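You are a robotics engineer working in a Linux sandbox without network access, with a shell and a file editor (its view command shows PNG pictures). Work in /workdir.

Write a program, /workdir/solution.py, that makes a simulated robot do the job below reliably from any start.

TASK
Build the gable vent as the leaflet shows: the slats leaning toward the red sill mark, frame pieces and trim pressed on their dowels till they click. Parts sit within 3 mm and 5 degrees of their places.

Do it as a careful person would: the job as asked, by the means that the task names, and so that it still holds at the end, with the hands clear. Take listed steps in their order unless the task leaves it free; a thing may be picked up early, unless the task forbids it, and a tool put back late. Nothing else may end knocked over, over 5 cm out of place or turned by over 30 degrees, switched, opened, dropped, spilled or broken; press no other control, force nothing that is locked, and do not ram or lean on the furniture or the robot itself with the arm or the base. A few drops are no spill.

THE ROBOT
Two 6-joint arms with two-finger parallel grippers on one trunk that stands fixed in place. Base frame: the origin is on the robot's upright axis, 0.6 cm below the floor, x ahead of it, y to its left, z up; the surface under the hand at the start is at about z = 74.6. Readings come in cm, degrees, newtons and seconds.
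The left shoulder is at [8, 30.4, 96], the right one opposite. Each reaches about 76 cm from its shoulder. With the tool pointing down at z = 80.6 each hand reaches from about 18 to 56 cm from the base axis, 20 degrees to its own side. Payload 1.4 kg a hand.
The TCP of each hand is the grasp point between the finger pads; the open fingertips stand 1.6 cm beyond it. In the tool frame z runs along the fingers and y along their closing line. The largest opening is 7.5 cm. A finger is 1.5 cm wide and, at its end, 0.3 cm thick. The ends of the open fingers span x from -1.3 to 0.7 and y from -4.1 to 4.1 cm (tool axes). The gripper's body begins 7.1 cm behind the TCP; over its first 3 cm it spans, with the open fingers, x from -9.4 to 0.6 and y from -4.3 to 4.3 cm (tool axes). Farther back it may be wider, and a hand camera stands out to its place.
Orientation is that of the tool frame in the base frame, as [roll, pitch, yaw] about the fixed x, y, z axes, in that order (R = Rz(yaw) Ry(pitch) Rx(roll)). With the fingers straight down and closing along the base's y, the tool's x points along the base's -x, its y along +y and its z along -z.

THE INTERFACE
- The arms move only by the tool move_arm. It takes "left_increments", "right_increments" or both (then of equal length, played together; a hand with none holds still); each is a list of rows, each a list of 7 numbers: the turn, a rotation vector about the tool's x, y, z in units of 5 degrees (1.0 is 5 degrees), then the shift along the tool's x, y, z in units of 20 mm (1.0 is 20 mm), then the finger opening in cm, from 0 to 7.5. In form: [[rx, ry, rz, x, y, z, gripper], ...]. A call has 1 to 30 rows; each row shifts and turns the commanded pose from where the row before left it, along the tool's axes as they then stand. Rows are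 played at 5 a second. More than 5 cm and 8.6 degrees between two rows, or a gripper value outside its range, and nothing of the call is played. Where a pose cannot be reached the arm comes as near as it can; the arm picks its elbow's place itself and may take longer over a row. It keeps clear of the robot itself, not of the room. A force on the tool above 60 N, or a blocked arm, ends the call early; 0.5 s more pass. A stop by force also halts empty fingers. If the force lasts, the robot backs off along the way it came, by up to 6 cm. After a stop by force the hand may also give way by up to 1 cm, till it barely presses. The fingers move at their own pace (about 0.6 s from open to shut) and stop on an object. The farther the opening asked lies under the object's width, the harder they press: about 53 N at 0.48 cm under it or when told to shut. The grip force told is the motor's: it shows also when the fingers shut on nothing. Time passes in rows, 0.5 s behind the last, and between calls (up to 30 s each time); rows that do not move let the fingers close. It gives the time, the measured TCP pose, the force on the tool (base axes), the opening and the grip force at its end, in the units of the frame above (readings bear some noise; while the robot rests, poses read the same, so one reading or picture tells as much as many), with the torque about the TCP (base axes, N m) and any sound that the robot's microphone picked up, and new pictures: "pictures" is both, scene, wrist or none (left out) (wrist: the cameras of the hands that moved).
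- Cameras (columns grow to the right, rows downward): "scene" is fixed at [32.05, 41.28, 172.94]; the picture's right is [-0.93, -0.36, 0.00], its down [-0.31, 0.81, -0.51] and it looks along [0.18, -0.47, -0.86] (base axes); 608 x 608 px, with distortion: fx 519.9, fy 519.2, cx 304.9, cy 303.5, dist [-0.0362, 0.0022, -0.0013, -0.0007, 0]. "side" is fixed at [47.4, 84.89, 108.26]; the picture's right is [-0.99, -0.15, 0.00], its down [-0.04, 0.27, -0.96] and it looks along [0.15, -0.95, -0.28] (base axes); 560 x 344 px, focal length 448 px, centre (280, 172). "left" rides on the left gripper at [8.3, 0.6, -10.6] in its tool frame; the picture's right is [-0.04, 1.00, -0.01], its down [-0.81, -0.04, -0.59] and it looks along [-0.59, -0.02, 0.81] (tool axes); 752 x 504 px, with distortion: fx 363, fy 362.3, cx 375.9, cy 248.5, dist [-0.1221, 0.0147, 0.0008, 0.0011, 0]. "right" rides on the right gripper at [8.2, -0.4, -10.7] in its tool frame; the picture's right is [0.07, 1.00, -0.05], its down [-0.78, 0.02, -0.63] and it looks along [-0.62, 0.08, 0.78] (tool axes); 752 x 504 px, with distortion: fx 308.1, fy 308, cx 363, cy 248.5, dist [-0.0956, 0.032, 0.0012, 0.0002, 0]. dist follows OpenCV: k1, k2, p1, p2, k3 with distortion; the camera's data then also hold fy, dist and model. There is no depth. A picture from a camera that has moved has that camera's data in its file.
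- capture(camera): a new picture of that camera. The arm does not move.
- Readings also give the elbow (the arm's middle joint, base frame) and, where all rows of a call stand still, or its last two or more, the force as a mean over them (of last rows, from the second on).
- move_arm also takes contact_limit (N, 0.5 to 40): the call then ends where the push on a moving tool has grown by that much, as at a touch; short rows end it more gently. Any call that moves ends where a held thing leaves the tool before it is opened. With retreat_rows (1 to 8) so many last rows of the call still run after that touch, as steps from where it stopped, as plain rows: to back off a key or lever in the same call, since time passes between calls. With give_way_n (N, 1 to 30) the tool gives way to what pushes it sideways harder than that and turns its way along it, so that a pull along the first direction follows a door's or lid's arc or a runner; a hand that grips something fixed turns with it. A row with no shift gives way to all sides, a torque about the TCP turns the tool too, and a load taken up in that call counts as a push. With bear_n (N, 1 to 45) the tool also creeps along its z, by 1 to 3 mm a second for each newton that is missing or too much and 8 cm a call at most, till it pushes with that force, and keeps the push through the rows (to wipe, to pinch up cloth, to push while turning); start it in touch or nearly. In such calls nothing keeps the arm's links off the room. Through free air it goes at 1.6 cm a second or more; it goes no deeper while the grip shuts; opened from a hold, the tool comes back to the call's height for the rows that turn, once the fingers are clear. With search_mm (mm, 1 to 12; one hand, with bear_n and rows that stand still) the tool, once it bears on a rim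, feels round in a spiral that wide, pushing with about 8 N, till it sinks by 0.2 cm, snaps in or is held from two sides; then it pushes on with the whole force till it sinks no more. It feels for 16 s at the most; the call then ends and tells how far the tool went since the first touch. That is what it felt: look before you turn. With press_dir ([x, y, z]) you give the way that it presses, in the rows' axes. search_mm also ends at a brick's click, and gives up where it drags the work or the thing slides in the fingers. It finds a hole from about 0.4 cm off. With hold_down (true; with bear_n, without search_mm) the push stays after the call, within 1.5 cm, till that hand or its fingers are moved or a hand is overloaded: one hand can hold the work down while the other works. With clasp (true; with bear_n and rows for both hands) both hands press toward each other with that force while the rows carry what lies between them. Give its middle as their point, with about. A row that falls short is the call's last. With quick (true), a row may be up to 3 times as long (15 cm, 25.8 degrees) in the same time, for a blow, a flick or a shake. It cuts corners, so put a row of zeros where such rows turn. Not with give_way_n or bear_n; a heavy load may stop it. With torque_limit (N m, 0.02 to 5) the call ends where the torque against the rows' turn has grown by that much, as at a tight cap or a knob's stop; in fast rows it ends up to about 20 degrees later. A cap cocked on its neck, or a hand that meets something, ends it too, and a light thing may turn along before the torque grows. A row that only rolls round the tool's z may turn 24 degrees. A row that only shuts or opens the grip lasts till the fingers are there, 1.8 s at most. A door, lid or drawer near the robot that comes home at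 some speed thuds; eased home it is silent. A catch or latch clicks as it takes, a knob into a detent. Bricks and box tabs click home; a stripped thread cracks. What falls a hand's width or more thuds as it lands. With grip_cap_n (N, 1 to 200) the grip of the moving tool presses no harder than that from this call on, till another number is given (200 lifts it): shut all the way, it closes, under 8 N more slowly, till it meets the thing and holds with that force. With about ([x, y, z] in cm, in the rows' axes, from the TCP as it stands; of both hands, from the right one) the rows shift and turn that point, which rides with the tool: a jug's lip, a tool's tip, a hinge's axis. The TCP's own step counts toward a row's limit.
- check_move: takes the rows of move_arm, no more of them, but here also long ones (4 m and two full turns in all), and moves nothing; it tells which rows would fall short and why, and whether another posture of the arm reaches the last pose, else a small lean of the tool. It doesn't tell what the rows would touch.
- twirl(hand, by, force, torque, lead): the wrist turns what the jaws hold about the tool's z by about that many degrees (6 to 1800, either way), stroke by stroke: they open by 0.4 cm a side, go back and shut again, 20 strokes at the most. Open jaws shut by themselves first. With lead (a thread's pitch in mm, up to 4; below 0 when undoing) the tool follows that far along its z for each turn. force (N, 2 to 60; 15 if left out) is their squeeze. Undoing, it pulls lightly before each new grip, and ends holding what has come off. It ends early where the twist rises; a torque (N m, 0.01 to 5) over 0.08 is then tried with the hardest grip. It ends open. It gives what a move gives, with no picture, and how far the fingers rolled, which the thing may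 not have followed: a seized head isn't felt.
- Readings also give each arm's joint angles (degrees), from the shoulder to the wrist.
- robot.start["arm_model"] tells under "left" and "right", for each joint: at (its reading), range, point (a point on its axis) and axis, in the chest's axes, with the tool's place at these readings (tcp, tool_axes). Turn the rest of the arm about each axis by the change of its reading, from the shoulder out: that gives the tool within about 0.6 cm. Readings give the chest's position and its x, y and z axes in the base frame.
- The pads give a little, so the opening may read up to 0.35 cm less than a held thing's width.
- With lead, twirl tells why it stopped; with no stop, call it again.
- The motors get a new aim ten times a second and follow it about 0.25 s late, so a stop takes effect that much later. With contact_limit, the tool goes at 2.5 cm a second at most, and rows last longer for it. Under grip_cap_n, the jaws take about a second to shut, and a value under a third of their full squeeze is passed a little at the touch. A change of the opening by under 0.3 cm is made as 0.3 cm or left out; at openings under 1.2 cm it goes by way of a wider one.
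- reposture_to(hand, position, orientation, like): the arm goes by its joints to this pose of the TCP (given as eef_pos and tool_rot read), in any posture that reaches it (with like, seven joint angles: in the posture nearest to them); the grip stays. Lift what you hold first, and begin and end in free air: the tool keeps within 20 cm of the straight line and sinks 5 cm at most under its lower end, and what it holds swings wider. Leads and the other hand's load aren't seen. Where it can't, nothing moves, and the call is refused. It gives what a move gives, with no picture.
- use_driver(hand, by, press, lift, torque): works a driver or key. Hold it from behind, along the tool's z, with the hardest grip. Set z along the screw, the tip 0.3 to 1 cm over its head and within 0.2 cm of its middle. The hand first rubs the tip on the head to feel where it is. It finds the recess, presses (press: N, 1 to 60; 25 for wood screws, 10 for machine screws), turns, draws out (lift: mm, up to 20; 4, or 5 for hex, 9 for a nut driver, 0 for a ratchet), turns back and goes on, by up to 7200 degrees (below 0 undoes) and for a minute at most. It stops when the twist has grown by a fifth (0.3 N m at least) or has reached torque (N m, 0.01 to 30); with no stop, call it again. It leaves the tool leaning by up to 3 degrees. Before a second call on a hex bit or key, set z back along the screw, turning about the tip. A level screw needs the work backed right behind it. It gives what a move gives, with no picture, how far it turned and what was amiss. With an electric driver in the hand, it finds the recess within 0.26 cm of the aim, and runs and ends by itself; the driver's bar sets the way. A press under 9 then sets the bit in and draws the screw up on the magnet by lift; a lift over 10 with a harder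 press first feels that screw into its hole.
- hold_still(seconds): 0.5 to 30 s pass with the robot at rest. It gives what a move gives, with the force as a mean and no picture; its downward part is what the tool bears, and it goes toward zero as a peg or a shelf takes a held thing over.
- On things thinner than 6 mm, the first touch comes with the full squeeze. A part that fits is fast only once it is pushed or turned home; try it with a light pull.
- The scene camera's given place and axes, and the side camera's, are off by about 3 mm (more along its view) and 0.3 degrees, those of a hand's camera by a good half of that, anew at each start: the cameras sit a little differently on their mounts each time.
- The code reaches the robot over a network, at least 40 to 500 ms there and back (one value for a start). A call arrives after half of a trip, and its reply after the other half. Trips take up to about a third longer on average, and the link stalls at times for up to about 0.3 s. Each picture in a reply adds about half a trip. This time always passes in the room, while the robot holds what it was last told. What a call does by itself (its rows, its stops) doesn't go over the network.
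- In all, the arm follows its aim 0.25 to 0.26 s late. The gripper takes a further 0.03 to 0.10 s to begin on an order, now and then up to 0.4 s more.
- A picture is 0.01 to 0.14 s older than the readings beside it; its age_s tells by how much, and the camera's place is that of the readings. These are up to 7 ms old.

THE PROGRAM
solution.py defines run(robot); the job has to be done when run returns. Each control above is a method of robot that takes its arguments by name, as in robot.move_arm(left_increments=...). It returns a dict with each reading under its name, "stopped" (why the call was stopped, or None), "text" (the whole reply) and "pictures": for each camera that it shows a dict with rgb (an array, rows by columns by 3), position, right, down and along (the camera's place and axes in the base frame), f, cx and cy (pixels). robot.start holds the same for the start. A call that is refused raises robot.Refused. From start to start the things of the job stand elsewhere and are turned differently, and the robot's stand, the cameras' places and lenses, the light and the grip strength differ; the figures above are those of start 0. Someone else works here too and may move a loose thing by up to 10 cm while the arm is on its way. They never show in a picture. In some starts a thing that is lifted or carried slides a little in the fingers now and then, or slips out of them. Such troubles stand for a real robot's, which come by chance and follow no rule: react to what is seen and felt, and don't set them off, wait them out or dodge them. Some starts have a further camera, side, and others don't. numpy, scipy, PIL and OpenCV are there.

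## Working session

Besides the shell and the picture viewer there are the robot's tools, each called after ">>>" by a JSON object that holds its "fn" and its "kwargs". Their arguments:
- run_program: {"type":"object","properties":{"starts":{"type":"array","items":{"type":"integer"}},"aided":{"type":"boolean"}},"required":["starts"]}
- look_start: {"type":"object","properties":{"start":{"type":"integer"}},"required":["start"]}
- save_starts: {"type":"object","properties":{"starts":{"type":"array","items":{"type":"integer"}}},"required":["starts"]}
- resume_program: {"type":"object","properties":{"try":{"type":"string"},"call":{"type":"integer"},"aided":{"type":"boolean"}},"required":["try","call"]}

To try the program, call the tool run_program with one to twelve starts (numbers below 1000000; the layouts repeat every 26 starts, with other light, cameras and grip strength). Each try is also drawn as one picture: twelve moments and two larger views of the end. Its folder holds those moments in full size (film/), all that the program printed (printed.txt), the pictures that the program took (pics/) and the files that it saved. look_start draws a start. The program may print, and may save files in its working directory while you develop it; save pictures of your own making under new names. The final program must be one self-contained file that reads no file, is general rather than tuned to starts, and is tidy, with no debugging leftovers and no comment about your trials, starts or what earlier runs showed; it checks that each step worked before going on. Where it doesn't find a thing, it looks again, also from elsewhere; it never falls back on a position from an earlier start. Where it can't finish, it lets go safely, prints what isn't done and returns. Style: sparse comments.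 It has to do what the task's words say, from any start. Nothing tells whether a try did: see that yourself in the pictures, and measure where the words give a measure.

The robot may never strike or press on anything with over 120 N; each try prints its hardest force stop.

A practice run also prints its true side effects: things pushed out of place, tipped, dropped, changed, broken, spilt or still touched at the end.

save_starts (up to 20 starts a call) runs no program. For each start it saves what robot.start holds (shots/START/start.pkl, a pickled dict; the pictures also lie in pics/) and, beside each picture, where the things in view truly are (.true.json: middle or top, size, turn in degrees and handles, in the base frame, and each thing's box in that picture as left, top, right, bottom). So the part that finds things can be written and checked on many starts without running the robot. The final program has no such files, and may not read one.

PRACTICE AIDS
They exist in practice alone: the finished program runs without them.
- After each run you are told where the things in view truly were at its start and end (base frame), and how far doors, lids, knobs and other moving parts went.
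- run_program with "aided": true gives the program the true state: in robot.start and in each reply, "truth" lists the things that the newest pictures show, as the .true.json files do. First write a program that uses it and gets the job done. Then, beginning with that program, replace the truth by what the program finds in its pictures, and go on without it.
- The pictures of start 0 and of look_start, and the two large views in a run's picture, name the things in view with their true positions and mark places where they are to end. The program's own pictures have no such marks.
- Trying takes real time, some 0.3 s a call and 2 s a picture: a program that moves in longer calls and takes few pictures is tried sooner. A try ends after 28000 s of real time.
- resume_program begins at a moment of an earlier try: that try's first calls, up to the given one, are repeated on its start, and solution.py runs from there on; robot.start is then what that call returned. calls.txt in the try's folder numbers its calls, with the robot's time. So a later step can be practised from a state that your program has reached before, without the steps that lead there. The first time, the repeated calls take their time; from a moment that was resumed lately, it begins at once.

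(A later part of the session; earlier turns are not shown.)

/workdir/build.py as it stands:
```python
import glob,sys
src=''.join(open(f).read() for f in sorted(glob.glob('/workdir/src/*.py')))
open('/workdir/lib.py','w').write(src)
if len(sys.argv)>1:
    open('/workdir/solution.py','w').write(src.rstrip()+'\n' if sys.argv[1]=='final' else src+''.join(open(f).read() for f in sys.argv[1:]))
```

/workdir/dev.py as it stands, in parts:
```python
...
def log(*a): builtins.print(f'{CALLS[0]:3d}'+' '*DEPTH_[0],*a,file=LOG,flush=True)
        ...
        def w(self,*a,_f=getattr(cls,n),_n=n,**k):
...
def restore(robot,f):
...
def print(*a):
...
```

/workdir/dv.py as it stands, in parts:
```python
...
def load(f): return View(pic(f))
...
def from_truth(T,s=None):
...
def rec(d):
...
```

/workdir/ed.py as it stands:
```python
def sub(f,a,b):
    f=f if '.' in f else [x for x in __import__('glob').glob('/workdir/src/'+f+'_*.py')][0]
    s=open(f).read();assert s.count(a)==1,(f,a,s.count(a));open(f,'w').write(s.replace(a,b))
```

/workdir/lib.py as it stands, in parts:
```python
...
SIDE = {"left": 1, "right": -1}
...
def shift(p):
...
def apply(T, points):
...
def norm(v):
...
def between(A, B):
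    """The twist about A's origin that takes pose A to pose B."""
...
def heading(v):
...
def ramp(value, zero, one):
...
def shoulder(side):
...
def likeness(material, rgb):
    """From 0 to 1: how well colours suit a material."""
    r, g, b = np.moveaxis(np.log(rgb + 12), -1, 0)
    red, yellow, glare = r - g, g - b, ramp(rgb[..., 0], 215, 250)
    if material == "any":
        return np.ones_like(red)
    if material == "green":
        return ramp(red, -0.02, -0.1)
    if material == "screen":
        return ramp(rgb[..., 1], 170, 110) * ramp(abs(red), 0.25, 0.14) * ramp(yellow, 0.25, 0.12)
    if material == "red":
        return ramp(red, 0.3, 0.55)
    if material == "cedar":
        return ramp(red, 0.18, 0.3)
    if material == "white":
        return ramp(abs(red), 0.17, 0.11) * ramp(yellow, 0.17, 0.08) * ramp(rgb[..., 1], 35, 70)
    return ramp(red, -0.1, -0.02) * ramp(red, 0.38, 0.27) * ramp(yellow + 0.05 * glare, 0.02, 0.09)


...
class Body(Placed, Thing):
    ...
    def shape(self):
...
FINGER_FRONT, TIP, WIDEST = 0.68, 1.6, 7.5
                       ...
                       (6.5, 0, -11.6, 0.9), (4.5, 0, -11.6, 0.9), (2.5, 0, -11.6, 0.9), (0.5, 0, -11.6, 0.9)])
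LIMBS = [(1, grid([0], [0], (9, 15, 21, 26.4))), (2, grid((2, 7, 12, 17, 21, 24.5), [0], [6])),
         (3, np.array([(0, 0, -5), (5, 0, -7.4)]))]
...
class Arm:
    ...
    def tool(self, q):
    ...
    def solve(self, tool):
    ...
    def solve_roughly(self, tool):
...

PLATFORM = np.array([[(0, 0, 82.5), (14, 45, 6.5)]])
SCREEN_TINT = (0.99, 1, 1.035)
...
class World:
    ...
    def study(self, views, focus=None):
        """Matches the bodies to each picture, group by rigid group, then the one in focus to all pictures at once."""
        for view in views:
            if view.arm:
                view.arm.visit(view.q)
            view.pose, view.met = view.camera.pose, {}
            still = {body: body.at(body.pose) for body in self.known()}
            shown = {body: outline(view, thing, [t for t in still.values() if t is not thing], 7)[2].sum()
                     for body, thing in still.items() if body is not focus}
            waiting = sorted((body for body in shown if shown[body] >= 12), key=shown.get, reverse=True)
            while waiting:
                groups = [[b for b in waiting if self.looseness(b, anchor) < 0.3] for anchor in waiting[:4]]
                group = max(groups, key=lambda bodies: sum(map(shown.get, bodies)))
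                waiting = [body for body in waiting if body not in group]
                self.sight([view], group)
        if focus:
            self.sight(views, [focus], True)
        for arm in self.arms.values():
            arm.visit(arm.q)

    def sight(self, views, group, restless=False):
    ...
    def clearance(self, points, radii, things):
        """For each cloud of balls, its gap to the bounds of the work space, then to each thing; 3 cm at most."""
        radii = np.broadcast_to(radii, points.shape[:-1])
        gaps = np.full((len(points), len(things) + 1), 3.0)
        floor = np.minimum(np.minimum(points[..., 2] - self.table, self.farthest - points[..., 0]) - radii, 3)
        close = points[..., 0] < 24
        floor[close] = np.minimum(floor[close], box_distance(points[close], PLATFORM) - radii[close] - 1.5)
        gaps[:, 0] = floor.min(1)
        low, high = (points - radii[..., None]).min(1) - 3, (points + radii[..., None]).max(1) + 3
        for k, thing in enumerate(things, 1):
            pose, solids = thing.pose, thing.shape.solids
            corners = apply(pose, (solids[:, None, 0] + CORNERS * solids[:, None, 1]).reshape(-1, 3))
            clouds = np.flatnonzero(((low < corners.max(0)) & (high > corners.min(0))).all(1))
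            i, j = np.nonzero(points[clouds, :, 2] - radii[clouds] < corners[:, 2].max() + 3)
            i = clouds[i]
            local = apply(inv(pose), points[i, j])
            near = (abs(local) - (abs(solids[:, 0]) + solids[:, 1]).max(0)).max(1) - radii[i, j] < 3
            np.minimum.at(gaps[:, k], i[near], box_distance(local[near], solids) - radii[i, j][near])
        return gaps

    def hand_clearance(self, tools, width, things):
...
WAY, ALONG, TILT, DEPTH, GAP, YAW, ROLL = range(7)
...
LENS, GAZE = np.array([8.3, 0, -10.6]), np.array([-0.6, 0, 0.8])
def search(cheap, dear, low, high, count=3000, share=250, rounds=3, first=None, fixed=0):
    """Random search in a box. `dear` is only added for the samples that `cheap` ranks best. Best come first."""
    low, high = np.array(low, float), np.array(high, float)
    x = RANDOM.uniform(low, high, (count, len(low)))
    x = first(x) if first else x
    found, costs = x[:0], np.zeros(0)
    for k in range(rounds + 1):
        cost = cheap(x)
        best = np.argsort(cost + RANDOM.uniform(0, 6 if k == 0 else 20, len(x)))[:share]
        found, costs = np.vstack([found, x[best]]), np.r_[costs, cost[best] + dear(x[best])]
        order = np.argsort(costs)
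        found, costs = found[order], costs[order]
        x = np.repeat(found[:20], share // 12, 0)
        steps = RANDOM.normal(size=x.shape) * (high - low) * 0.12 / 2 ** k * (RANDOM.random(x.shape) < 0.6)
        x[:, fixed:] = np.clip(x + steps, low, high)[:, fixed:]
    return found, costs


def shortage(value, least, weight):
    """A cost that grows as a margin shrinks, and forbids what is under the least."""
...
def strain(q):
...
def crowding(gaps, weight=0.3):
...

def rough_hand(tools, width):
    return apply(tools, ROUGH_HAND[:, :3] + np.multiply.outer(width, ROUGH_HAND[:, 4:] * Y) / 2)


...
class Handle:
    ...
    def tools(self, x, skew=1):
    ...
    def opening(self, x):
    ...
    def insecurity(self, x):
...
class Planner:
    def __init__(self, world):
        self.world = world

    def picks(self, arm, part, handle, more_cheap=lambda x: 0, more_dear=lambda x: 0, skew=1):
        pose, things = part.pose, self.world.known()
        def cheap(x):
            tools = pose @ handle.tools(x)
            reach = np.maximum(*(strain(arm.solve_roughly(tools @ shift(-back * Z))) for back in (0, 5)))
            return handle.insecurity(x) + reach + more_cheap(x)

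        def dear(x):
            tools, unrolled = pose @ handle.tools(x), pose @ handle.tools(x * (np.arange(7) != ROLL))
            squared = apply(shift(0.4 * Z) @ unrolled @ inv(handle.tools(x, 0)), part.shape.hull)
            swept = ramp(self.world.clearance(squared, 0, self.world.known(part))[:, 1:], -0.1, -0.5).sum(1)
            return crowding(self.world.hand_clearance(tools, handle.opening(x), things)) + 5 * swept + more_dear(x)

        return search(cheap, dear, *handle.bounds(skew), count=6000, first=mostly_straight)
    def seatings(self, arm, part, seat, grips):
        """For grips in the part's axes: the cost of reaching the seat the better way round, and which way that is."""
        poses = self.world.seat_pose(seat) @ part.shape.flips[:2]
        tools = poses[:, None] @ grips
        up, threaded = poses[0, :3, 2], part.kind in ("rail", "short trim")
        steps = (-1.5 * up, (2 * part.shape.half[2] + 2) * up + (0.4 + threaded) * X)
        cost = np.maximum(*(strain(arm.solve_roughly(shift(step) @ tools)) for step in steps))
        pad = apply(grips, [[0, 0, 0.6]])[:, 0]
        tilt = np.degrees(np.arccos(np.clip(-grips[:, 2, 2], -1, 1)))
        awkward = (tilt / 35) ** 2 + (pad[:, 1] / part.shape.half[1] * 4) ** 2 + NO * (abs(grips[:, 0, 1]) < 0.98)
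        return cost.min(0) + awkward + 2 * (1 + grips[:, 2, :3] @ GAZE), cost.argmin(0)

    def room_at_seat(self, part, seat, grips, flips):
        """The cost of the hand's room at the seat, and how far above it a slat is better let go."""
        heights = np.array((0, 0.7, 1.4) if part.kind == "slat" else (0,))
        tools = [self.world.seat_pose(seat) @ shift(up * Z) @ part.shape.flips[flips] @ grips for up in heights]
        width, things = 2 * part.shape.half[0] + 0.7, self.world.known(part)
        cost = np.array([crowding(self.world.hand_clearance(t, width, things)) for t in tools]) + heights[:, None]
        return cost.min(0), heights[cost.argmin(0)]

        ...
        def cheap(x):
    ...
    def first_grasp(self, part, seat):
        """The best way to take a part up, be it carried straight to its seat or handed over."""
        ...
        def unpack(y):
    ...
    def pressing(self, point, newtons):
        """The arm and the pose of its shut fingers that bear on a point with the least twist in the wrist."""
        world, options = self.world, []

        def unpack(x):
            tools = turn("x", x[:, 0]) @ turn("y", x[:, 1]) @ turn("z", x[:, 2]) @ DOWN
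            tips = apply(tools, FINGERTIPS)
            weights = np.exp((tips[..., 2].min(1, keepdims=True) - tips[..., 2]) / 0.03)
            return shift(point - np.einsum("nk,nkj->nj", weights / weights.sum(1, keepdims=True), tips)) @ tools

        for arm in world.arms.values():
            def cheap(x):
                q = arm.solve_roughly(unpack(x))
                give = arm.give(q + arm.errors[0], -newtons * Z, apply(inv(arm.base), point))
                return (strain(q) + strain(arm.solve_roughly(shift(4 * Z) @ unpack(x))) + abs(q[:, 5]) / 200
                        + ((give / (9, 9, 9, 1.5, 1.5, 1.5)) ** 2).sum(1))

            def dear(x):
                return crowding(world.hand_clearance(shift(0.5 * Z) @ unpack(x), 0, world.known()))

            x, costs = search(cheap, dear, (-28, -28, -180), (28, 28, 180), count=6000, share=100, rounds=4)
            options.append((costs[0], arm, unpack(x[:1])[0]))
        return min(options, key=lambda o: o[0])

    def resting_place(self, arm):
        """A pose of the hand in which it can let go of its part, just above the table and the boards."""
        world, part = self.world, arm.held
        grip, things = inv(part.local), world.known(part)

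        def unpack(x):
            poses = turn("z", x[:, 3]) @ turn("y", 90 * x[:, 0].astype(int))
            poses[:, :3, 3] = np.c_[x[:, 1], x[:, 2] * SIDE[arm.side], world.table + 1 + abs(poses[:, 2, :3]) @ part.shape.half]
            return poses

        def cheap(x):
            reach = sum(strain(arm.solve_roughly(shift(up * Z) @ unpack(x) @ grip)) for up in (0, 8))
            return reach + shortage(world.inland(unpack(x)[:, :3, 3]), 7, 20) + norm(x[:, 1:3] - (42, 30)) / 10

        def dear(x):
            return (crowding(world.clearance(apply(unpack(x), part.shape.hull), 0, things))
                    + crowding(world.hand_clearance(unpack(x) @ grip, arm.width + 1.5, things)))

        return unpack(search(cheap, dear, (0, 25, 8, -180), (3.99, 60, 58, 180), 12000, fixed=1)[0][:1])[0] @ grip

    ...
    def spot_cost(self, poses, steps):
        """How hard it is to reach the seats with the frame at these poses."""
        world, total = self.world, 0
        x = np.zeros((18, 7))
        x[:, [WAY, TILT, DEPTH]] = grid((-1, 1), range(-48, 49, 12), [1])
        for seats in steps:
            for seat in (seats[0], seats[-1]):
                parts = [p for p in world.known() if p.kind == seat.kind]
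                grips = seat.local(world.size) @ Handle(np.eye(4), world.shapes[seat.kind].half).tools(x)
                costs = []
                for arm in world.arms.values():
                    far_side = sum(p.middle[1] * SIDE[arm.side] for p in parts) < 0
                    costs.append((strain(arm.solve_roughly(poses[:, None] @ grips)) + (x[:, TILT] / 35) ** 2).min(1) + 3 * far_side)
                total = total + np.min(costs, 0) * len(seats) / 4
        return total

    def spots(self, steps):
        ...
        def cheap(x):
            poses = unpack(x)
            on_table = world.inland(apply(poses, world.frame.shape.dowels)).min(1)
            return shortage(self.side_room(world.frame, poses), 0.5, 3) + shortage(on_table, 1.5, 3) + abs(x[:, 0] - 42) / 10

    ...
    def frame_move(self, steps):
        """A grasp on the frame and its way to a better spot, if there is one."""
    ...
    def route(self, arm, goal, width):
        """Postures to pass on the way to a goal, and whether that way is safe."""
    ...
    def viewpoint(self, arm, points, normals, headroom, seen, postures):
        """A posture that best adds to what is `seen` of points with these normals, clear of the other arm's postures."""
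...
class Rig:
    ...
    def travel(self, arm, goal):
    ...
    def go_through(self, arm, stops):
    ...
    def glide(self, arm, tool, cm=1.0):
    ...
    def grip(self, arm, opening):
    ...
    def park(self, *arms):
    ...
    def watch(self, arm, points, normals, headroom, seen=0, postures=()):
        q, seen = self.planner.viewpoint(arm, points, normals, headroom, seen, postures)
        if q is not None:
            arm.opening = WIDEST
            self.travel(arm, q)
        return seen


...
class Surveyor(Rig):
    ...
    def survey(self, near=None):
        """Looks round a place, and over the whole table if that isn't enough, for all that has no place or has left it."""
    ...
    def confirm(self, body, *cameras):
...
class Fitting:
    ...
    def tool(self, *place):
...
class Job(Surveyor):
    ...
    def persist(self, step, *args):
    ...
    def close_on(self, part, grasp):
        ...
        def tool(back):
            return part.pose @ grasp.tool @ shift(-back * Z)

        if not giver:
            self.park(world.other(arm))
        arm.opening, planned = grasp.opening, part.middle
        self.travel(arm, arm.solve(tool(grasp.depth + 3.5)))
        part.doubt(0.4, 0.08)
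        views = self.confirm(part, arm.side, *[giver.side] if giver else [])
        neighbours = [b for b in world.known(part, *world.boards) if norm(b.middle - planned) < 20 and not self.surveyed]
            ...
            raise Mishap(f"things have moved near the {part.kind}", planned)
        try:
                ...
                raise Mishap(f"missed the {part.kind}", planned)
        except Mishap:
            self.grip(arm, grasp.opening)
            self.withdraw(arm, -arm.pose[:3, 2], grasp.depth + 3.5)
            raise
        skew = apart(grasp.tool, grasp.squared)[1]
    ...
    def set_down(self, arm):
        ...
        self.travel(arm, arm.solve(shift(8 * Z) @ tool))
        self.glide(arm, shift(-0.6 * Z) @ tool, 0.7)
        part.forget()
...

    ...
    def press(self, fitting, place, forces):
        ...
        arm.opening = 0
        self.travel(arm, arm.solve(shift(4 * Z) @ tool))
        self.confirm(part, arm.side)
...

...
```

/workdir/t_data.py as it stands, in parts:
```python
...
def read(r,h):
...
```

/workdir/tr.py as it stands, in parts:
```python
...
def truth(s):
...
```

```bash
cd /workdir && cat > /tmp/e.py <<'E'
from ed import *
sub('e','PLATFORM = np.array([[(0, 0, 82.5), (14, 45, 6.5)]])','PLATFORM = np.array([[(0, 0, 83), (16, 45, 7)]])')
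sub('e','close = points[..., 0] < 24','close = points[..., 0] < 27')
sub('d','(9, 15, 21, 26.4)','(14, 20, 26.4)')
sub('g','np.array((0, 0.7, 1.4) if part.kind == "slat" else (0,))','np.arange(0, 3.1 if part.kind == "slat" else 0.1, 0.6)')
sub('g','''        self.world = world

    def picks''','''        self.world, self.failed_grasps = world, []

    def picks''')
sub('g','''            return handle.insecurity(x) + reach + more_cheap(x)
''','''            known_bad = sum(8 * np.exp(-norm(between(tool, tools) / (25, 25, 25, 4, 4, 4))) for tool in self.failed_grasps)
            return handle.insecurity(x) + reach + known_bad + more_cheap(x)
''')
sub('g','''            return crowding(self.world.hand_clearance(tools, handle.opening(x), things)) + 5 * swept + more_dear(x)
''','''            return (crowding(self.world.hand_clearance(tools, handle.opening(x), things)) + 5 * swept + more_dear(x)
                    + crowding(self.world.hand_clearance(tools @ shift(-6 * Z), WIDEST, [])))
''')
sub('g','''        """A pose of the hand in which it can let go of its part, just above the table and the boards."""''','''        """A pose of the hand in which it can let go of its part, just above the table."""''')
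sub('g','world.table + 1 + abs(poses[:, 2, :3]) @ part.shape.half]','world.table + 0.5 + abs(poses[:, 2, :3]) @ part.shape.half]')
sub('j','self.glide(arm, shift(-0.6 * Z) @ tool, 0.7)','self.glide(arm, shift(-0.4 * Z) @ tool, 0.7)')
sub('j','''        except Mishap:
            self.grip(arm, grasp.opening)
''','''        except Mishap:
            self.planner.failed_grasps.append(tool(0))
            self.grip(arm, grasp.opening)
''')
sub('h','''        q, seen = self.planner.viewpoint(arm, points, normals, headroom, seen, postures)
        if q is not None:
            arm.opening = WIDEST
            self.travel(arm, q)
        return seen
''','''        q, better = self.planner.viewpoint(arm, points, normals, headroom, seen, postures)
        stops, safe = ([], False) if q is None else self.planner.route(arm, q, WIDEST)
        if not safe:
            return seen
        arm.opening = WIDEST
        self.go_through(arm, stops)
        return better
''')
E
python3 /tmp/e.py 2>&1 || PYTHONPATH=. python3 /tmp/e.py; cat smoke.py | head -40
cat > t_r.py <<'E'
@guarded
def run(robot):
    job,=restore(robot,open('/workdir/resume.txt').read().strip());job.planner=Planner(job.world)
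    for seat in job.seats:
        if not seat.part: job.persist(job.fill,seat)
    job.park();log('END')
E
python3 build.py dev.py t_r.py; echo /workdir/runs/024_start21/ck_497.pkl > resume.txt
```

```text
import runpy,pickle,os
os.makedirs('/tmp/x_start0',exist_ok=True);os.chdir('/tmp/x_start0')
class R:
    start=pickle.load(open('/workdir/shots/0/start.pkl','rb'));n=0
    class Refused(Exception): pass
    def __getattr__(s,n):
        def f(**k):
            R.n+=1
            if R.n>12: raise R.Refused('enough')
            return {**R.start,'stopped':None}
        return f
runpy.run_path('/workdir/solution.py')['run'](R())
os.system('tail -n 8 log.txt')
```

>>> {"fn": "resume_program", "kwargs": {"try": "024_start21", "call": 497, "aided": true}}

```text
start 21: the program ran to its end; ended at 1508 s after 429 calls; force stops 0; side effects: none; picture: runs/025_start21/film.png
truly, at the start (base frame, cm): screened back frame middle [56.5, 0.4, 75.4], turned -90.0 degrees; cedar slat middle [35.2, -25.3, 77.8], turned 92.0 degrees; cedar slat middle [38.9, -25.2, 77.8], turned 92.0 degrees; cedar slat middle [42.5, -25.1, 77.8], turned 92.0 degrees; cedar slat middle [46.2, -25.0, 77.8], turned 92.0 degrees; cedar slat middle [49.8, -24.9, 77.8], turned 92.0 degrees; left jamb middle [48.6, 27.5, 78.1], turned 115.0 degrees; right jamb middle [48.9, 19.4, 78.0], turned 113.0 degrees; frame rail middle [55.4, -25.1, 78.1], turned 97.0 degrees; frame rail middle [65.5, -19.8, 76.0], turned -7.0 degrees; long trim middle [45.1, 43.2, 75.9], turned 97.0 degrees; long trim middle [45.9, 35.3, 75.9], turned 102.0 degrees; short trim middle [38.1, -40.5, 75.9], turned 22.0 degrees; short trim middle [62.6, -41.4, 75.9], turned -164.0 degrees; jamb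 board middle [46.8, 32.9, 76.7], turned -83.0 degrees; slat board middle [48.6, -29.5, 76.7], turned -88.0 degrees
truly, at the end (base frame, cm): screened back frame middle [43.2, -1.1, 75.4], turned -86.0 degrees; cedar slat middle [51.5, -0.6, 77.8], turned 94.0 degrees; cedar slat middle [47.4, -0.8, 77.8], turned 94.0 degrees; cedar slat middle [43.2, -1.2, 77.8], turned 94.0 degrees; cedar slat middle [39.1, -1.5, 77.8], turned -86.0 degrees; cedar slat middle [35.0, -1.8, 77.8], turned -86.0 degrees; left jamb middle [42.6, 7.1, 78.4], turned -86.0 degrees; right jamb middle [43.8, -9.4, 78.4], turned -86.0 degrees; frame rail middle [55.2, -0.2, 78.4], turned 94.0 degrees; frame rail middle [31.2, -2.0, 78.4], turned -86.0 degrees; long trim middle [42.6, 7.4, 81.1], turned 94.0 degrees; long trim middle [43.9, -9.7, 81.1], turned 94.0 degrees; short trim middle [55.2, -0.2, 81.2], turned 94.0 degrees; short trim middle [51.7, -48.2, 75.1], turned -180.0 degrees; jamb board middle [46.8, 32.9, 76.7], turned -83.0 degrees
```

```bash
cd /workdir && ./lb; ./lg | cut -c1-150 | head -150
```

```text
== /workdir/runs/025_start21
 0:sl1<r6.. 39:letr<l4..p! 91:ritr<l6.....p! 176:hetr<r13
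  187 TRACE False [0. 0. 0. 0. 0. 0.] |
  187 MISHAP the short trim isn't where it should be |
  202 TRACE False [ 0. 0. 0. -0. 0. 0.] |
  202 MISHAP the short trim isn't where it should be |
  225 found short trim@[ 52 -48 75] 0.75 [0.01 0. 1. ] |<r16
  228 MISHAP the short trim isn't where it should be |<r15
  249 MISHAP the short trim isn't where it should be |<r16
  271 MISHAP the short trim isn't where it should be |<r15
  293 MISHAP the short trim isn't where it should be |<r14
  315 MISHAP the short trim isn't where it should be |<r15
  345 TRACE False [0. 0. 0. 0. 0. 0.] |
  350 TRACE False [ 0. 0. 0. -0. 0. 0.] |....p
  411 MISHAP no way to press the short trim |p
  429 MISHAP no way to press the short trim |
  429 CRASH eturn step(*args) |
  File "solution.py", line 2234, in w |
  try: r=_f(self,*a,**k) |
  File "solution.py", line 1957, in fill |
  File "solution.py", line 2155, in secure |
  part.fixed = self.press(fitting, place, range(12, most + 1, 8) if fitting.pins else (3, most / 6)) |
  File "solution.py", line 2234, in w |
  try: r=_f(self,*a,**k) |
  File "solution.py", line 2171, in press |
  raise Mishap(f"no way to press the {part.kind}", part.middle) |
  <run_path>.Mishap: no way to press the short trim |
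/workdir/runs/025_start21
  0 CHECKPOINT slat 1
  0 fill >slat 1
  0  fetch >slat 1
  0   close_on slat@[ 50 -25  78] G(r c6.2 [ 1.   0.4 -5.4  1.2  1.1  0.  -0. ])
  7    settle 0.06/0.13 in 1
  8    settle 0.13/0.15 in 0
 10  get_ready R >slat 1
 13   seating 5.7 rel 3.0
 13  mount R >slat 1
 19   offs [0.15 0.08 7.72] [0.25 0.08 8.06]
 22   settle 0.05/0.12 in 2
 28   settle 0.03/0.1 in 3
 30   felt [0.01 0.08 3.12] [0.06 0.08 3.15]
 34   offs [0.06 0.08 3.21] [0.1  0.08 3.34]
 39  felt [-0.66  0.   -0.02] [-0.66  0.    0.  ]
 39  felt [-0.66  0.   -0.02] [-0.66  0.    0.  ]
 39 truth ([35.0, -1.8, 77.8], -86.0, 36) ([43.2, -1.1, 75.4], -86.0, 0)
 39 CHECKPOINT left trim
 39 fill >left trim
 39  fetch >left trim
 39   close_on long trim@[45 43 76] G(l c4.2 [-0.1 -0.4 -1.   1.   1.1  0.   0. ])
 46    settle 0.04/0.13 in 1
 47    settle 0.08/0.15 in 0
 49  get_ready L >left trim
 52   seating 1.3 rel 0.0
 52  mount L >left trim
 57   offs [ 0.01 -0.22  4.07] [ 0.02 -0.22  3.96]
 59   settle 0.07/0.12 in 1
 67   settle 0.06/0.07 in 5
 68   felt [0.07 0.05 0.23] [0.02 0.05 0.25]
 72   offs [0.03 0.08 0.29] [-0.01  0.08  0.31]
 77  press   
 83   settle 0.07/0.12 in 1
 86   !! heard : snap
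 91 truth ([42.6, 7.4, 81.1], 94.0, 0) ([43.2, -1.1, 75.4], -86.0, 0)
 91 CHECKPOINT right trim
 91 fill >right trim
 91  fetch >right trim
 91   close_on long trim@[46 35 76] G(l c6.8 [ -0.1   0.1 -25.2   0.7   1.1   0.    0. ])
 96    settle 0.10/0.13 in 1
 97    settle 0.14/0.15 in 0
 99  get_ready L >right trim
102   seating 2.7 rel 0.0
102  mount L >right trim
107   offs [ 0.   -0.34  4.27] [-0.1  -0.34  4.13]
109   settle 0.08/0.12 in 1
112   settle 0.06/0.07 in 0
113   felt [-0.25  0.05  1.06] [-0.23  0.05  0.94]
117   offs [0.03 0.12 1.32] [0.05 0.12 1.47]
121   settle 0.05/0.07 in 4
122   felt [-0.06 -0.05  0.91] [-0.06 -0.05  0.85]
126   offs [-0.04 -0.05  1.38] [ 0.03 -0.05  1.47]
136   settle 0.09/0.07 in 10
137   felt [-0.11  0.06  0.87] [-0.07  0.06  0.84]
141   offs [0.06 0.02 0.98] [0.08 0.02 1.05]
151   settle 0.18/0.07 in 10
152   felt [-0.02  0.08  0.03] [0.09 0.08 0.11]
156   offs [-0.04  0.02  0.25] [0.04 0.02 0.27]
161  press   
167   settle 0.12/0.12 in 1
171   !! heard : snap
176 truth ([43.9, -9.7, 81.1], 94.0, 0) ([43.2, -1.1, 75.4], -86.0, 0)
176 CHECKPOINT head trim
176 fill >head trim
176  fetch >head trim
176   close_on short trim@[ 63 -41  76] G(r c13.6 [ 0.1  0.1 56.1  0.6  1.1 -0.4 -0. ])
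181    settle 0.13/0.13 in 1
182    settle 0.10/0.15 in 0
184  get_ready R >head trim
187   TRACE False [0. 0. 0. 0. 0. 0.]
187   MISHAP the short trim isn't where it should be
187 survey 
199  take_stock 
199 fill >head trim
199  get_ready R >head trim
202   TRACE False [ 0.  0.  0. -0.  0.  0.]
202   MISHAP the short trim isn't where it should be
202 set_down R
206 survey 
225  take_stock 
225   found short trim@[ 52 -48  75] 0.75 [0.01 0.   1.  ]
225 fill >head trim
225  fetch >head trim
225   close_on short trim@[ 38 -40  76] G(r c16.6 [ 0.4 -0.6 56.9  0.4  0.4 -0.3 -0. ])
228    MISHAP the short trim isn't where it should be
228 survey 
246  take_stock 
246 fill >head trim
246  fetch >head trim
246   close_on short trim@[ 38 -40  76] G(r c15.4 [ 0.4 -0.2 56.4  0.6  0.5  0.2  0.1])
249    MISHAP the short trim isn't where it should be
249 survey 
268  take_stock 
268 fill >head trim
268  fetch >head trim
268   close_on short trim@[ 38 -40  76] G(r c16.3 [ 0.3 -0.3 56.9  0.5  0.7  9.  -0. ])
271    MISHAP the short trim isn't where it should be
271 survey 
290  take_stock 
290 fill >head trim
290  fetch >head trim
290   close_on short trim@[ 38 -40  76] G(r c15.3 [ 0.9 -0.8 55.8  0.7  1.   0.3  0. ])
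293    MISHAP the short trim isn't where it should be
293 survey 
312  take_stock 
312 fill >head trim
312  fetch >head trim
312   close_on short trim@[ 38 -40  76] G(r c14.8 [ 0.6  0.2 56.6  0.5  1.2  1.9  0. ])
315    MISHAP the short trim isn't where it should be
315 survey 
334  take_stock 
334 fill >head trim
334  fetch >head trim
334   close_on short trim@[ 38 -40  76] G(r c15.1 [ 0.3  0.6 56.7  0.5  0.9  0.   0. ])
339    settle 0.12/0.13 in 1
340    settle 0.09/0.15 in 0
342  get_ready R >head trim
345   TRACE False [0. 0. 0. 0. 0. 0.]
345   seating 6.7 rel 0.0
345  mount R >head trim
350   TRACE False [ 0.  0.  0. -0.  0.  0.]
350   offs [ 0.11 -0.07  3.77] [ 0.25 -0.07  3.6 ]
350   seating 52.4 rel 0.0
352   settle 0.03/0.12 in 1
365   settle 0.33/0.1 in 10
367   felt [0.42 0.14 0.97] [0.51 0.14 1.07]
371   offs [0.32 0.   1.57] [0.36 0.   1.59]
371   seating 52.6 rel 0.0
374   settle 0.07/0.12 in 2
387   settle 0.10/0.1 in 10
389   felt [ 0.23 -0.    0.97] [ 0.25 -0.    0.97]
393   offs [ 0.14 -0.    1.28] [ 0.18 -0.    1.25]
393   seating 52.5 rel 0.0
395   settle 0.11/0.12 in 1
400   settle 0.08/0.1 in 2
402   felt [-0.05 -0.28  0.18] [ 0.05 -0.28  0.03]
406   offs [-0.1   0.04  0.33] [-0.02  0.04  0.3 ]
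411  press   
411   MISHAP no way to press the short trim
411 survey 
429  take_stock 
429 fill >head trim
429  press   
429   MISHAP no way to press the short trim
429 CRASH eturn step(*args)
  File "solution.py", line 2234, in w
    try: r=_f(self,*a,**k)
           ~~^^^^^^^^^^^^^
  File "solution.py", line 1957, in fill
```

```bash
cd /workdir && ls runs/025_start21/ov | tr '\n' ' ' | cut -c1-900; python3 mont.py 2 1 runs/025_start21/ov/{186r,228r,344r,349r}.jpg
```

```text
005r.jpg 013r.jpg 013s.jpg 019l.jpg 019r.jpg 025l.jpg 025r.jpg 034l.jpg 034r.jpg 039l.jpg 039r.jpg 044l.jpg 052l.jpg 052s.jpg 057l.jpg 057r.jpg 062l.jpg 062r.jpg 072l.jpg 072r.jpg 077l.jpg 077r.jpg 081l.jpg 091l.jpg 091r.jpg 094l.jpg 102l.jpg 102s.jpg 107l.jpg 107r.jpg 112l.jpg 112r.jpg 117l.jpg 117r.jpg 126l.jpg 126r.jpg 141l.jpg 141r.jpg 156l.jpg 156r.jpg 161l.jpg 161r.jpg 165r.jpg 176l.jpg 176r.jpg 179r.jpg 187r.jpg 187s.jpg 190s.jpg 194l.jpg 197l.jpg 199l.jpg 199s.jpg 202r.jpg 202s.jpg 209s.jpg 213l.jpg 216l.jpg 221r.jpg 224r.jpg 225l.jpg 225r.jpg 225s.jpg 228r.jpg 231s.jpg 235l.jpg 238l.jpg 242r.jpg 245r.jpg 246l.jpg 246r.jpg 246s.jpg 249r.jpg 252s.jpg 256l.jpg 259l.jpg 264r.jpg 267r.jpg 268l.jpg 268r.jpg 268s.jpg 271r.jpg 274s.jpg 278l.jpg 281l.jpg 286r.jpg 289r.jpg 290l.jpg 290r.jpg 290s.jpg 293r.jpg 296s.jpg 300l.jpg 303l.jpg 308r.jpg 311r.jpg 312l.jpg 312r.jpg 312s.jpg 315r.jpg [ WARN:0@0.005] global loadsave.cpp:275 findDecoder imread_('runs/025_start21/ov/186r.jpg'): can't open/read file: check file path/integrity
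Traceback (most recent call last):
  File "/workdir/mont.py", line 13, in <module>
    if __name__=='__main__': mont(sys.argv[3:],'/workdir/v/m.png',int(sys.argv[1]),float(sys.argv[2]))
                             ~~~~^^^^^^^^^^^^^^^^^^^^^^^^^^^^^^^^^^^^^^^^^^^^^^^^^^^^^^^^^^^^^^^^^^^^^
  File "/workdir/mont.py", line 6, in mont
    im=cv2.resize(im,None,fx=scale,fy=scale,interpolation=cv2.INTER_AREA if scale<1 else cv2.INTER_CUBIC)
cv2.error: OpenCV(4.12.0) /io/opencv/modules/imgproc/src/resize.cpp:4208: error: (-215:Assertion failed) !ssize.empty() in function 'resize'
```

View /workdir/v/m.png

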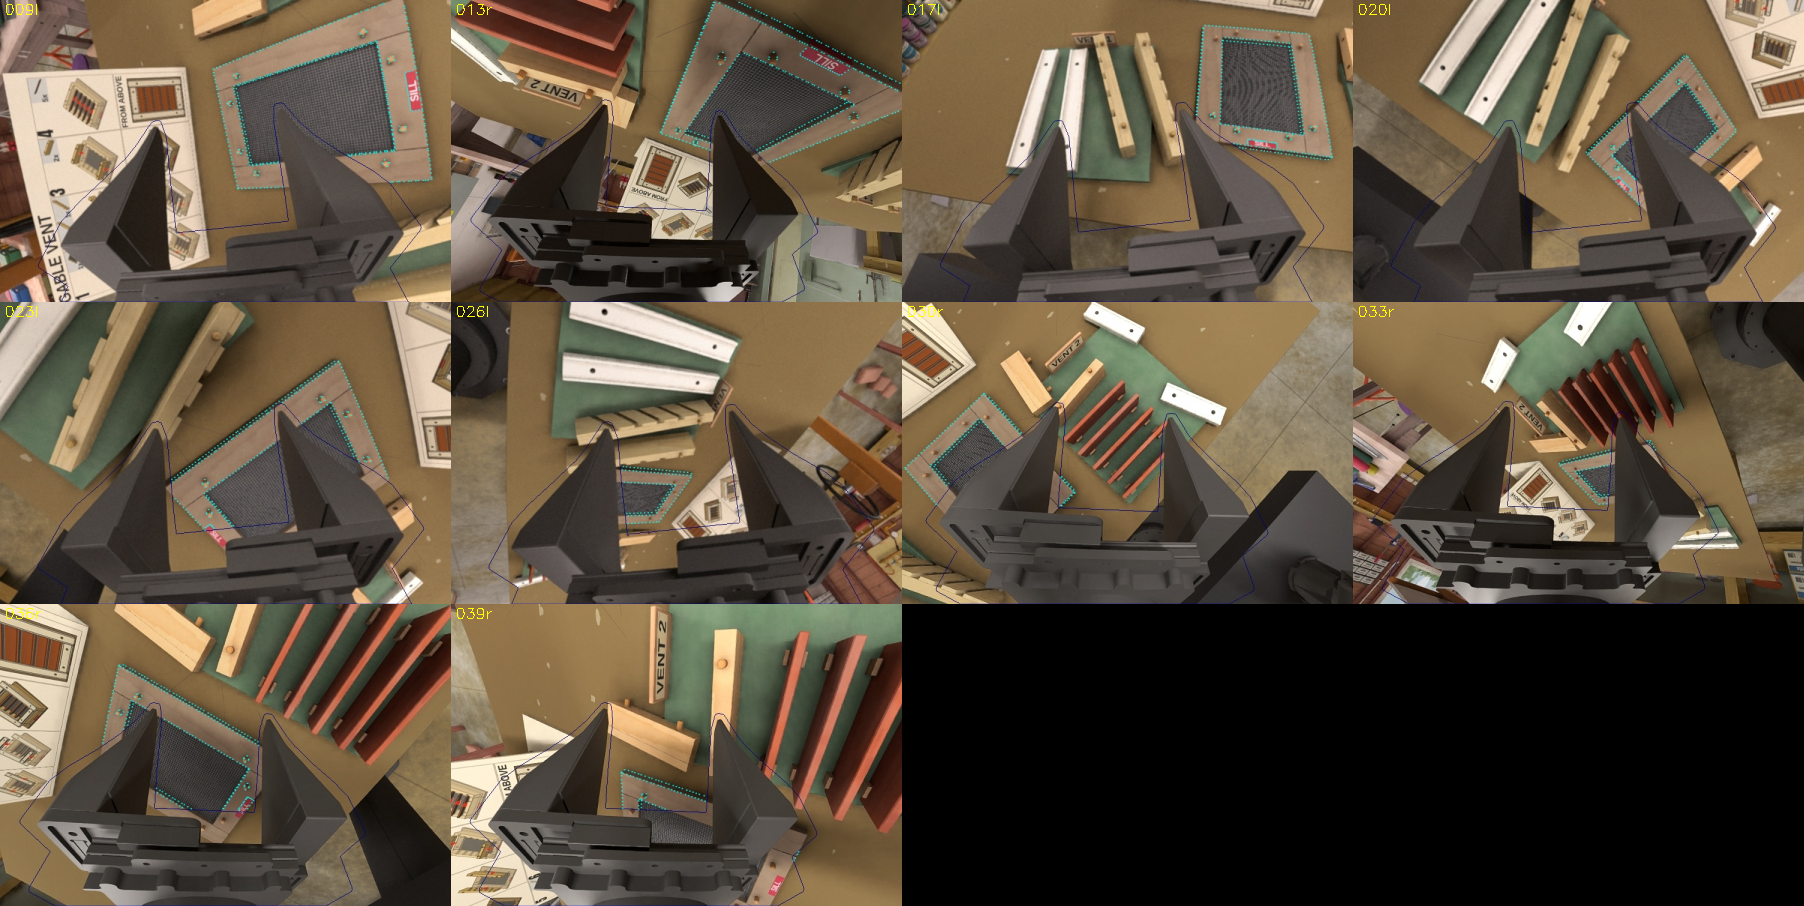

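```bash
cd /workdir && rm v/m.png; python3 mont.py 2 0.8 runs/025_start21/ov/{187r,228r,350r,039r}.jpg; grep -E '^ *(187|228|350|39) +see' runs/025_start21/log.txt
```

```text
 39   see l bo60/119 SL59/57 
 39   see r fr63/110 le76/103 SL90/60 [ 0.08  7.64  0.02 -0.32  0.   -0.03]
187   see r bo68/136 SH13/28 
187   see s bo63/133 fr54/40 SH54/40 [ 0.55  0.34 -0.07  0.01  0.    0.03]
228    see r bo49/201 fr60/57 SH42/68 [-0.05  0.08 -0.09  0.    0.04 -0.02]
350   see l SH52/81 
350   see r lo71/161 SH34/28 [-0.68 -1.21 -0.59  0.04  0.03  0.03]
```

View /workdir/v/m.png

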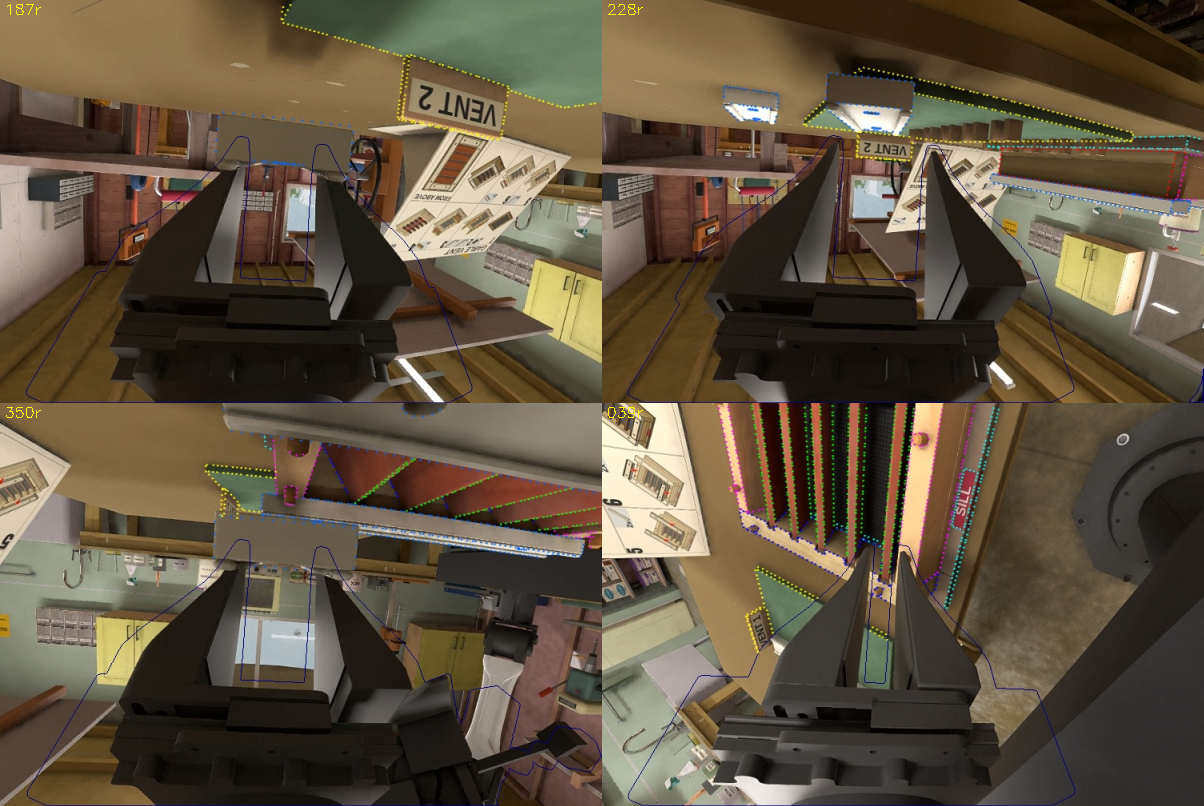

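```bash
cd /workdir && python3 mont.py 2 1 runs/025_start21/ov/{117l,117r,141l,141r}.jpg; grep -E '^ *(107|112|117|126|141|156) +see' runs/025_start21/log.txt
```

```text
107   see l sl74/127 lo83/107 sl79/106 fr22/14 bo51/128 LO85/76 
107   see r ri61/175 bo80/112 fr81/108 LO83/172 [ 0.   -0.23  0.07  0.01  0.02  0.01]
112   see l bo52/144 sl80/134 sl80/109 fr35/16 LO84/75 
112   see r bo80/113 fr78/110 LO85/178 [-0.01  0.35  0.01  0.    0.01 -0.01]
117   see l sl80/134 sl81/107 fr34/16 bo53/144 LO86/77 
117   see r bo80/112 fr79/109 ri57/101 LO85/180 [ 0.44  0.25 -0.02 -0.01 -0.01 -0.01]
126   see l sl82/133 sl81/110 fr33/15 bo53/143 LO80/74 
126   see r bo80/110 fr79/109 ri57/101 LO84/180 [ 0.28  0.    0.04  0.01 -0.    0.01]
141   see l sl81/133 sl81/107 fr39/15 bo52/145 LO85/75 
141   see r bo80/111 fr79/109 LO85/178 [ 0.26 -0.05 -0.02 -0.   -0.    0.  ]
156   see l sl79/134 sl80/111 bo54/142 LO85/77 
156   see r bo79/110 fr77/111 LO85/170 [-0.05  0.21  0.03 -0.   -0.01 -0.  ]
```

View /workdir/v/m.png

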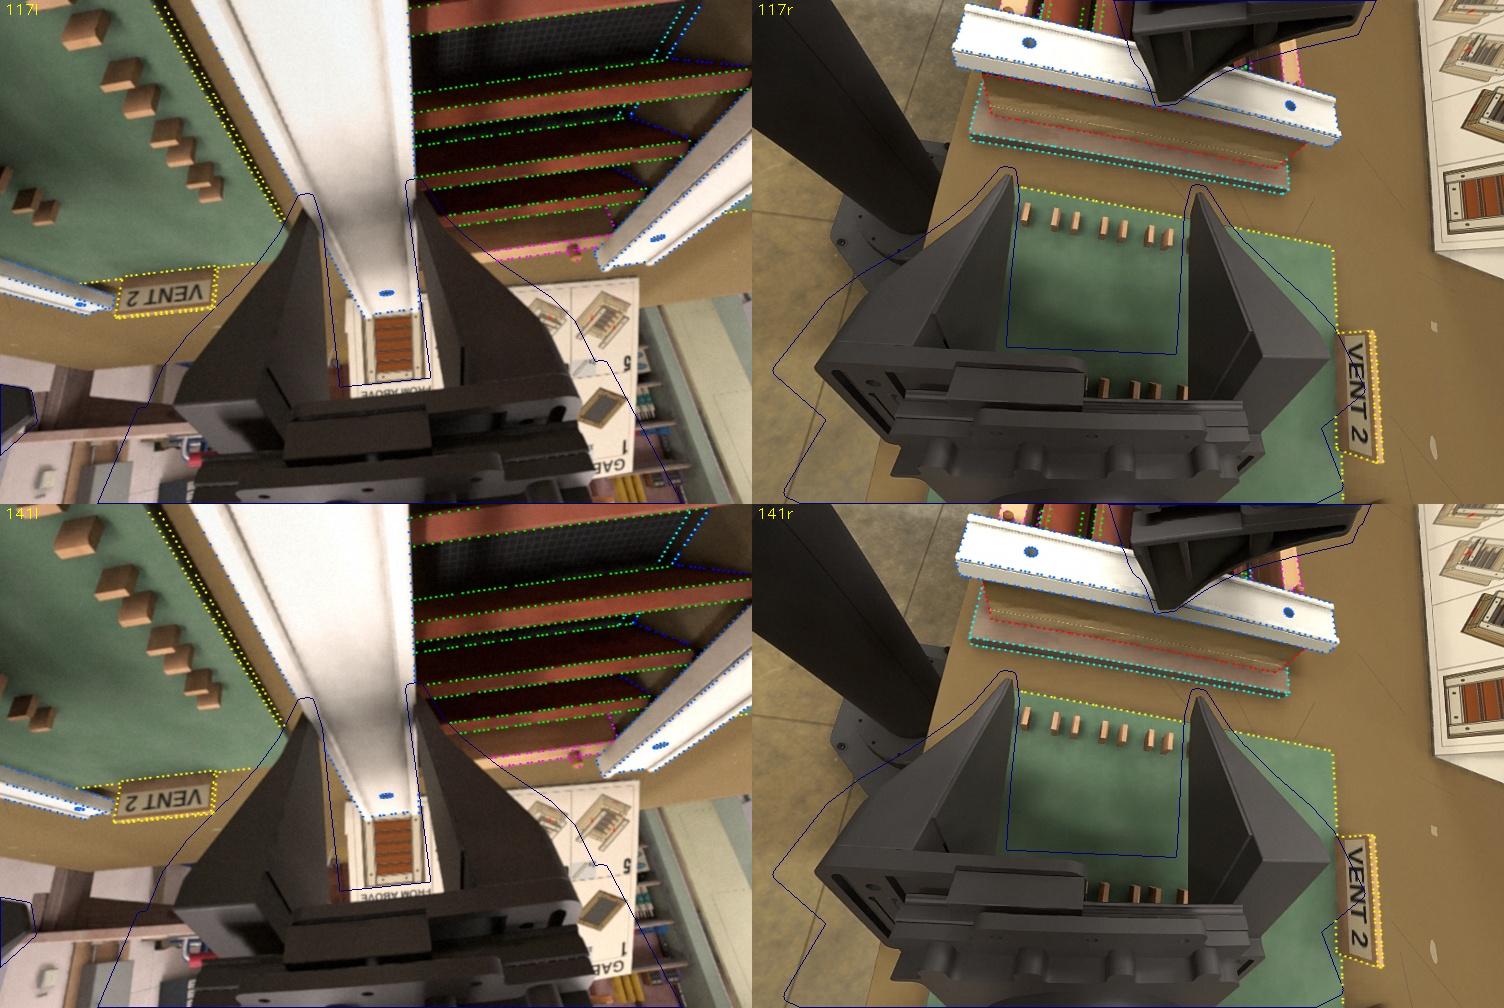

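```bash
cd /workdir && cat > /tmp/e.py <<'E'
from ed import *
sub('c','''        return ramp(abs(red), 0.17, 0.11) * ramp(yellow, 0.17, 0.08) * ramp(rgb[..., 1], 35, 70)''',
'''        shade = ramp(rgb[..., 1], 170, 120)
        return ramp(abs(red), 0.17, 0.11) * ramp(yellow - 0.12 * shade, 0.17, 0.08) * ramp(rgb[..., 1], 35, 70)''')
sub('e','self.sight(views, [focus], True)','self.sight(views, [focus], focus.parent is not self.frame)')
sub('g','''        cost = cheap(x)
        best =''','''        cost = np.concatenate([cheap(some) for some in np.array_split(x, len(x) // 1000 + 1)])
        best =''')
sub('g','''        return cost.min(0) + awkward + 2 * (1 + grips[:, 2, :3] @ GAZE), cost.argmin(0)''','''        return cost.min(0) + awkward + grazing(grips), cost.argmin(0)''')
sub('g','''def rough_hand(tools, width):''','''def grazing(tools):
    """The cost of a hand camera that looks level rather than down."""
    level = 1 + tools[..., 2, :3] @ GAZE
    return 2 * level + 5 * level ** 4


def rough_hand(tools, width):''')
sub('g','''return handle.insecurity(x) + reach + known_bad + more_cheap(x)''','''return handle.insecurity(x) + reach + grazing(tools) / 2 + known_bad + more_cheap(x)''')
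sub('g','''                return (strain(q) + strain(arm.solve_roughly(shift(4 * Z) @ unpack(x))) + abs(q[:, 5]) / 200
                        + ((give / (9, 9, 9, 1.5, 1.5, 1.5)) ** 2).sum(1))
''','''                return (strain(q) + strain(arm.solve_roughly(shift(3 * Z) @ unpack(x))) + abs(q[:, 5]) / 200
                        + 8 * np.log1p(((give / (25, 25, 25, 4, 4, 4)) ** 2).sum(1)))
''')
sub('g','(-28, -28, -180), (28, 28, 180), count=6000','(-33, -33, -180), (33, 33, 180), count=9000')
sub('j','self.travel(arm, arm.solve(shift(4 * Z) @ tool))','self.travel(arm, arm.solve(shift(3 * Z) @ tool))')
sub('g','''                    costs.append((strain(arm.solve_roughly(poses[:, None] @ grips)) + (x[:, TILT] / 35) ** 2).min(1) + 3 * far_side)
                total = total + np.min(costs, 0) * len(seats) / 4
''','''                    reach = strain(arm.solve_roughly(shift(4 * Z) @ poses[:, None] @ grips))
                    costs.append((reach + (x[:, TILT] / 35) ** 2 + grazing(grips)).min(1) + 3 * far_side)
                middles = apply(poses, world.size * seat.place[None])[:, 0, :2]
                stretch = np.min([norm(middles - shoulder(side)[:2]) for side in SIDE], 0) * (seat.kind != "slat")
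                total = total + np.min(costs, 0) * len(seats) / 4 + (np.maximum(stretch - 50, 0) / 3.5) ** 2
''')
sub('g','shortage(on_table, 1.5, 3)','shortage(on_table, 0.8, 2)')
sub('j','views = self.confirm(part, arm.side, *[giver.side] if giver else [])','views = self.confirm(part, arm.side, giver.side if giver else "scene")')
E
PYTHONPATH=. python3 /tmp/e.py; python3 build.py dev.py; grep END runs/024*/log.txt
cat > rp.py <<'E'
# replays the survey of a recorded run with the current code
from dv import *
import lib,tr,json,sys,resource,time
from PIL import Image
class Replay:
    class Refused(Exception): pass
    def __init__(s,d):
        s.d=d;s.R=list(rec(d));s.i=0;s.pics=sorted(glob.glob(d+'/pics/*.png'),key=lambda f:int(f.split('/')[-1].split('_')[0]))
        s.start=pickle.load(open(d+'/start.pkl','rb')) if glob.glob(d+'/start.pkl') else pickle.load(open(f"shots/{d.split('start')[-1]}/start.pkl",'rb'))
        s.pics=[p for p in s.pics if not p.split('/')[-1].startswith('000')]
    def nxt(s,n): return next(j for j in range(s.i,len(s.R)) if s.R[j][1]==n)
    def move_arm(s,**k): return s.R[s.nxt('hold_still')][3]
    def hold_still(s,**k): s.i=s.nxt('hold_still')+1;return s.R[s.i-1][3]
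    def capture(s,camera):
        f=s.pics.pop(0);assert camera in f,(camera,f)
        p=json.load(open(f[:-4]+'.json'));p['rgb']=np.array(Image.open(f).convert('RGB'));return {'pictures':{camera:p}}
def mb(): return resource.getrusage(0).ru_maxrss//1024,round(time.process_time())
if __name__=='__main__':
    job=lib.Job(Replay(sys.argv[1]));print(mb());job.survey();print(mb())
    T,sz=from_truth(tr.truth(int(sys.argv[1].split('start')[-1])));w=job.world
    off=w.frame.middle-[x for x in T if x.kind=='frame'][0].middle
    print([b.middle-off for b in w.boards],[t['centre'] for t in tr.truth(int(sys.argv[1].split('start')[-1])) if 'board' in t['name']])
    g,way=job.planner.frame_move(job.steps);print(mb(),way[-1,:3,3],heading(way[-1,:2,0]),w.edge)
    job.planner.first_grasp(w.parts[0],job.seats[0]);print(mb())
E
ls runs/024_start13/pics | head -8; python3 rp.py runs/024_start13
```

```text
runs/024_start13/log.txt:653 END 1054s 142cpu MB 763
runs/024_start18/log.txt:769 END 1187s 131cpu MB 789
runs/024_start21/log.txt:716 END 1183s 122cpu MB 796
000_left.json
000_left.png
000_right.json
000_right.png
000_scene.json
000_scene.png
000_side.json
000_side.png
(170, 0)
(788, 60)
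[array([ 40.61, -38.47,  74.24]), array([47.77, 18.55, 74.18])] [[48.0, 20.6, 76.2], [40.6, -38.4, 76.2]]
(788, 62) [ 38.34 -11.04  74.39] -91.94474859264625 [ 1.   -0.09 24.  ]
(788, 62)
```

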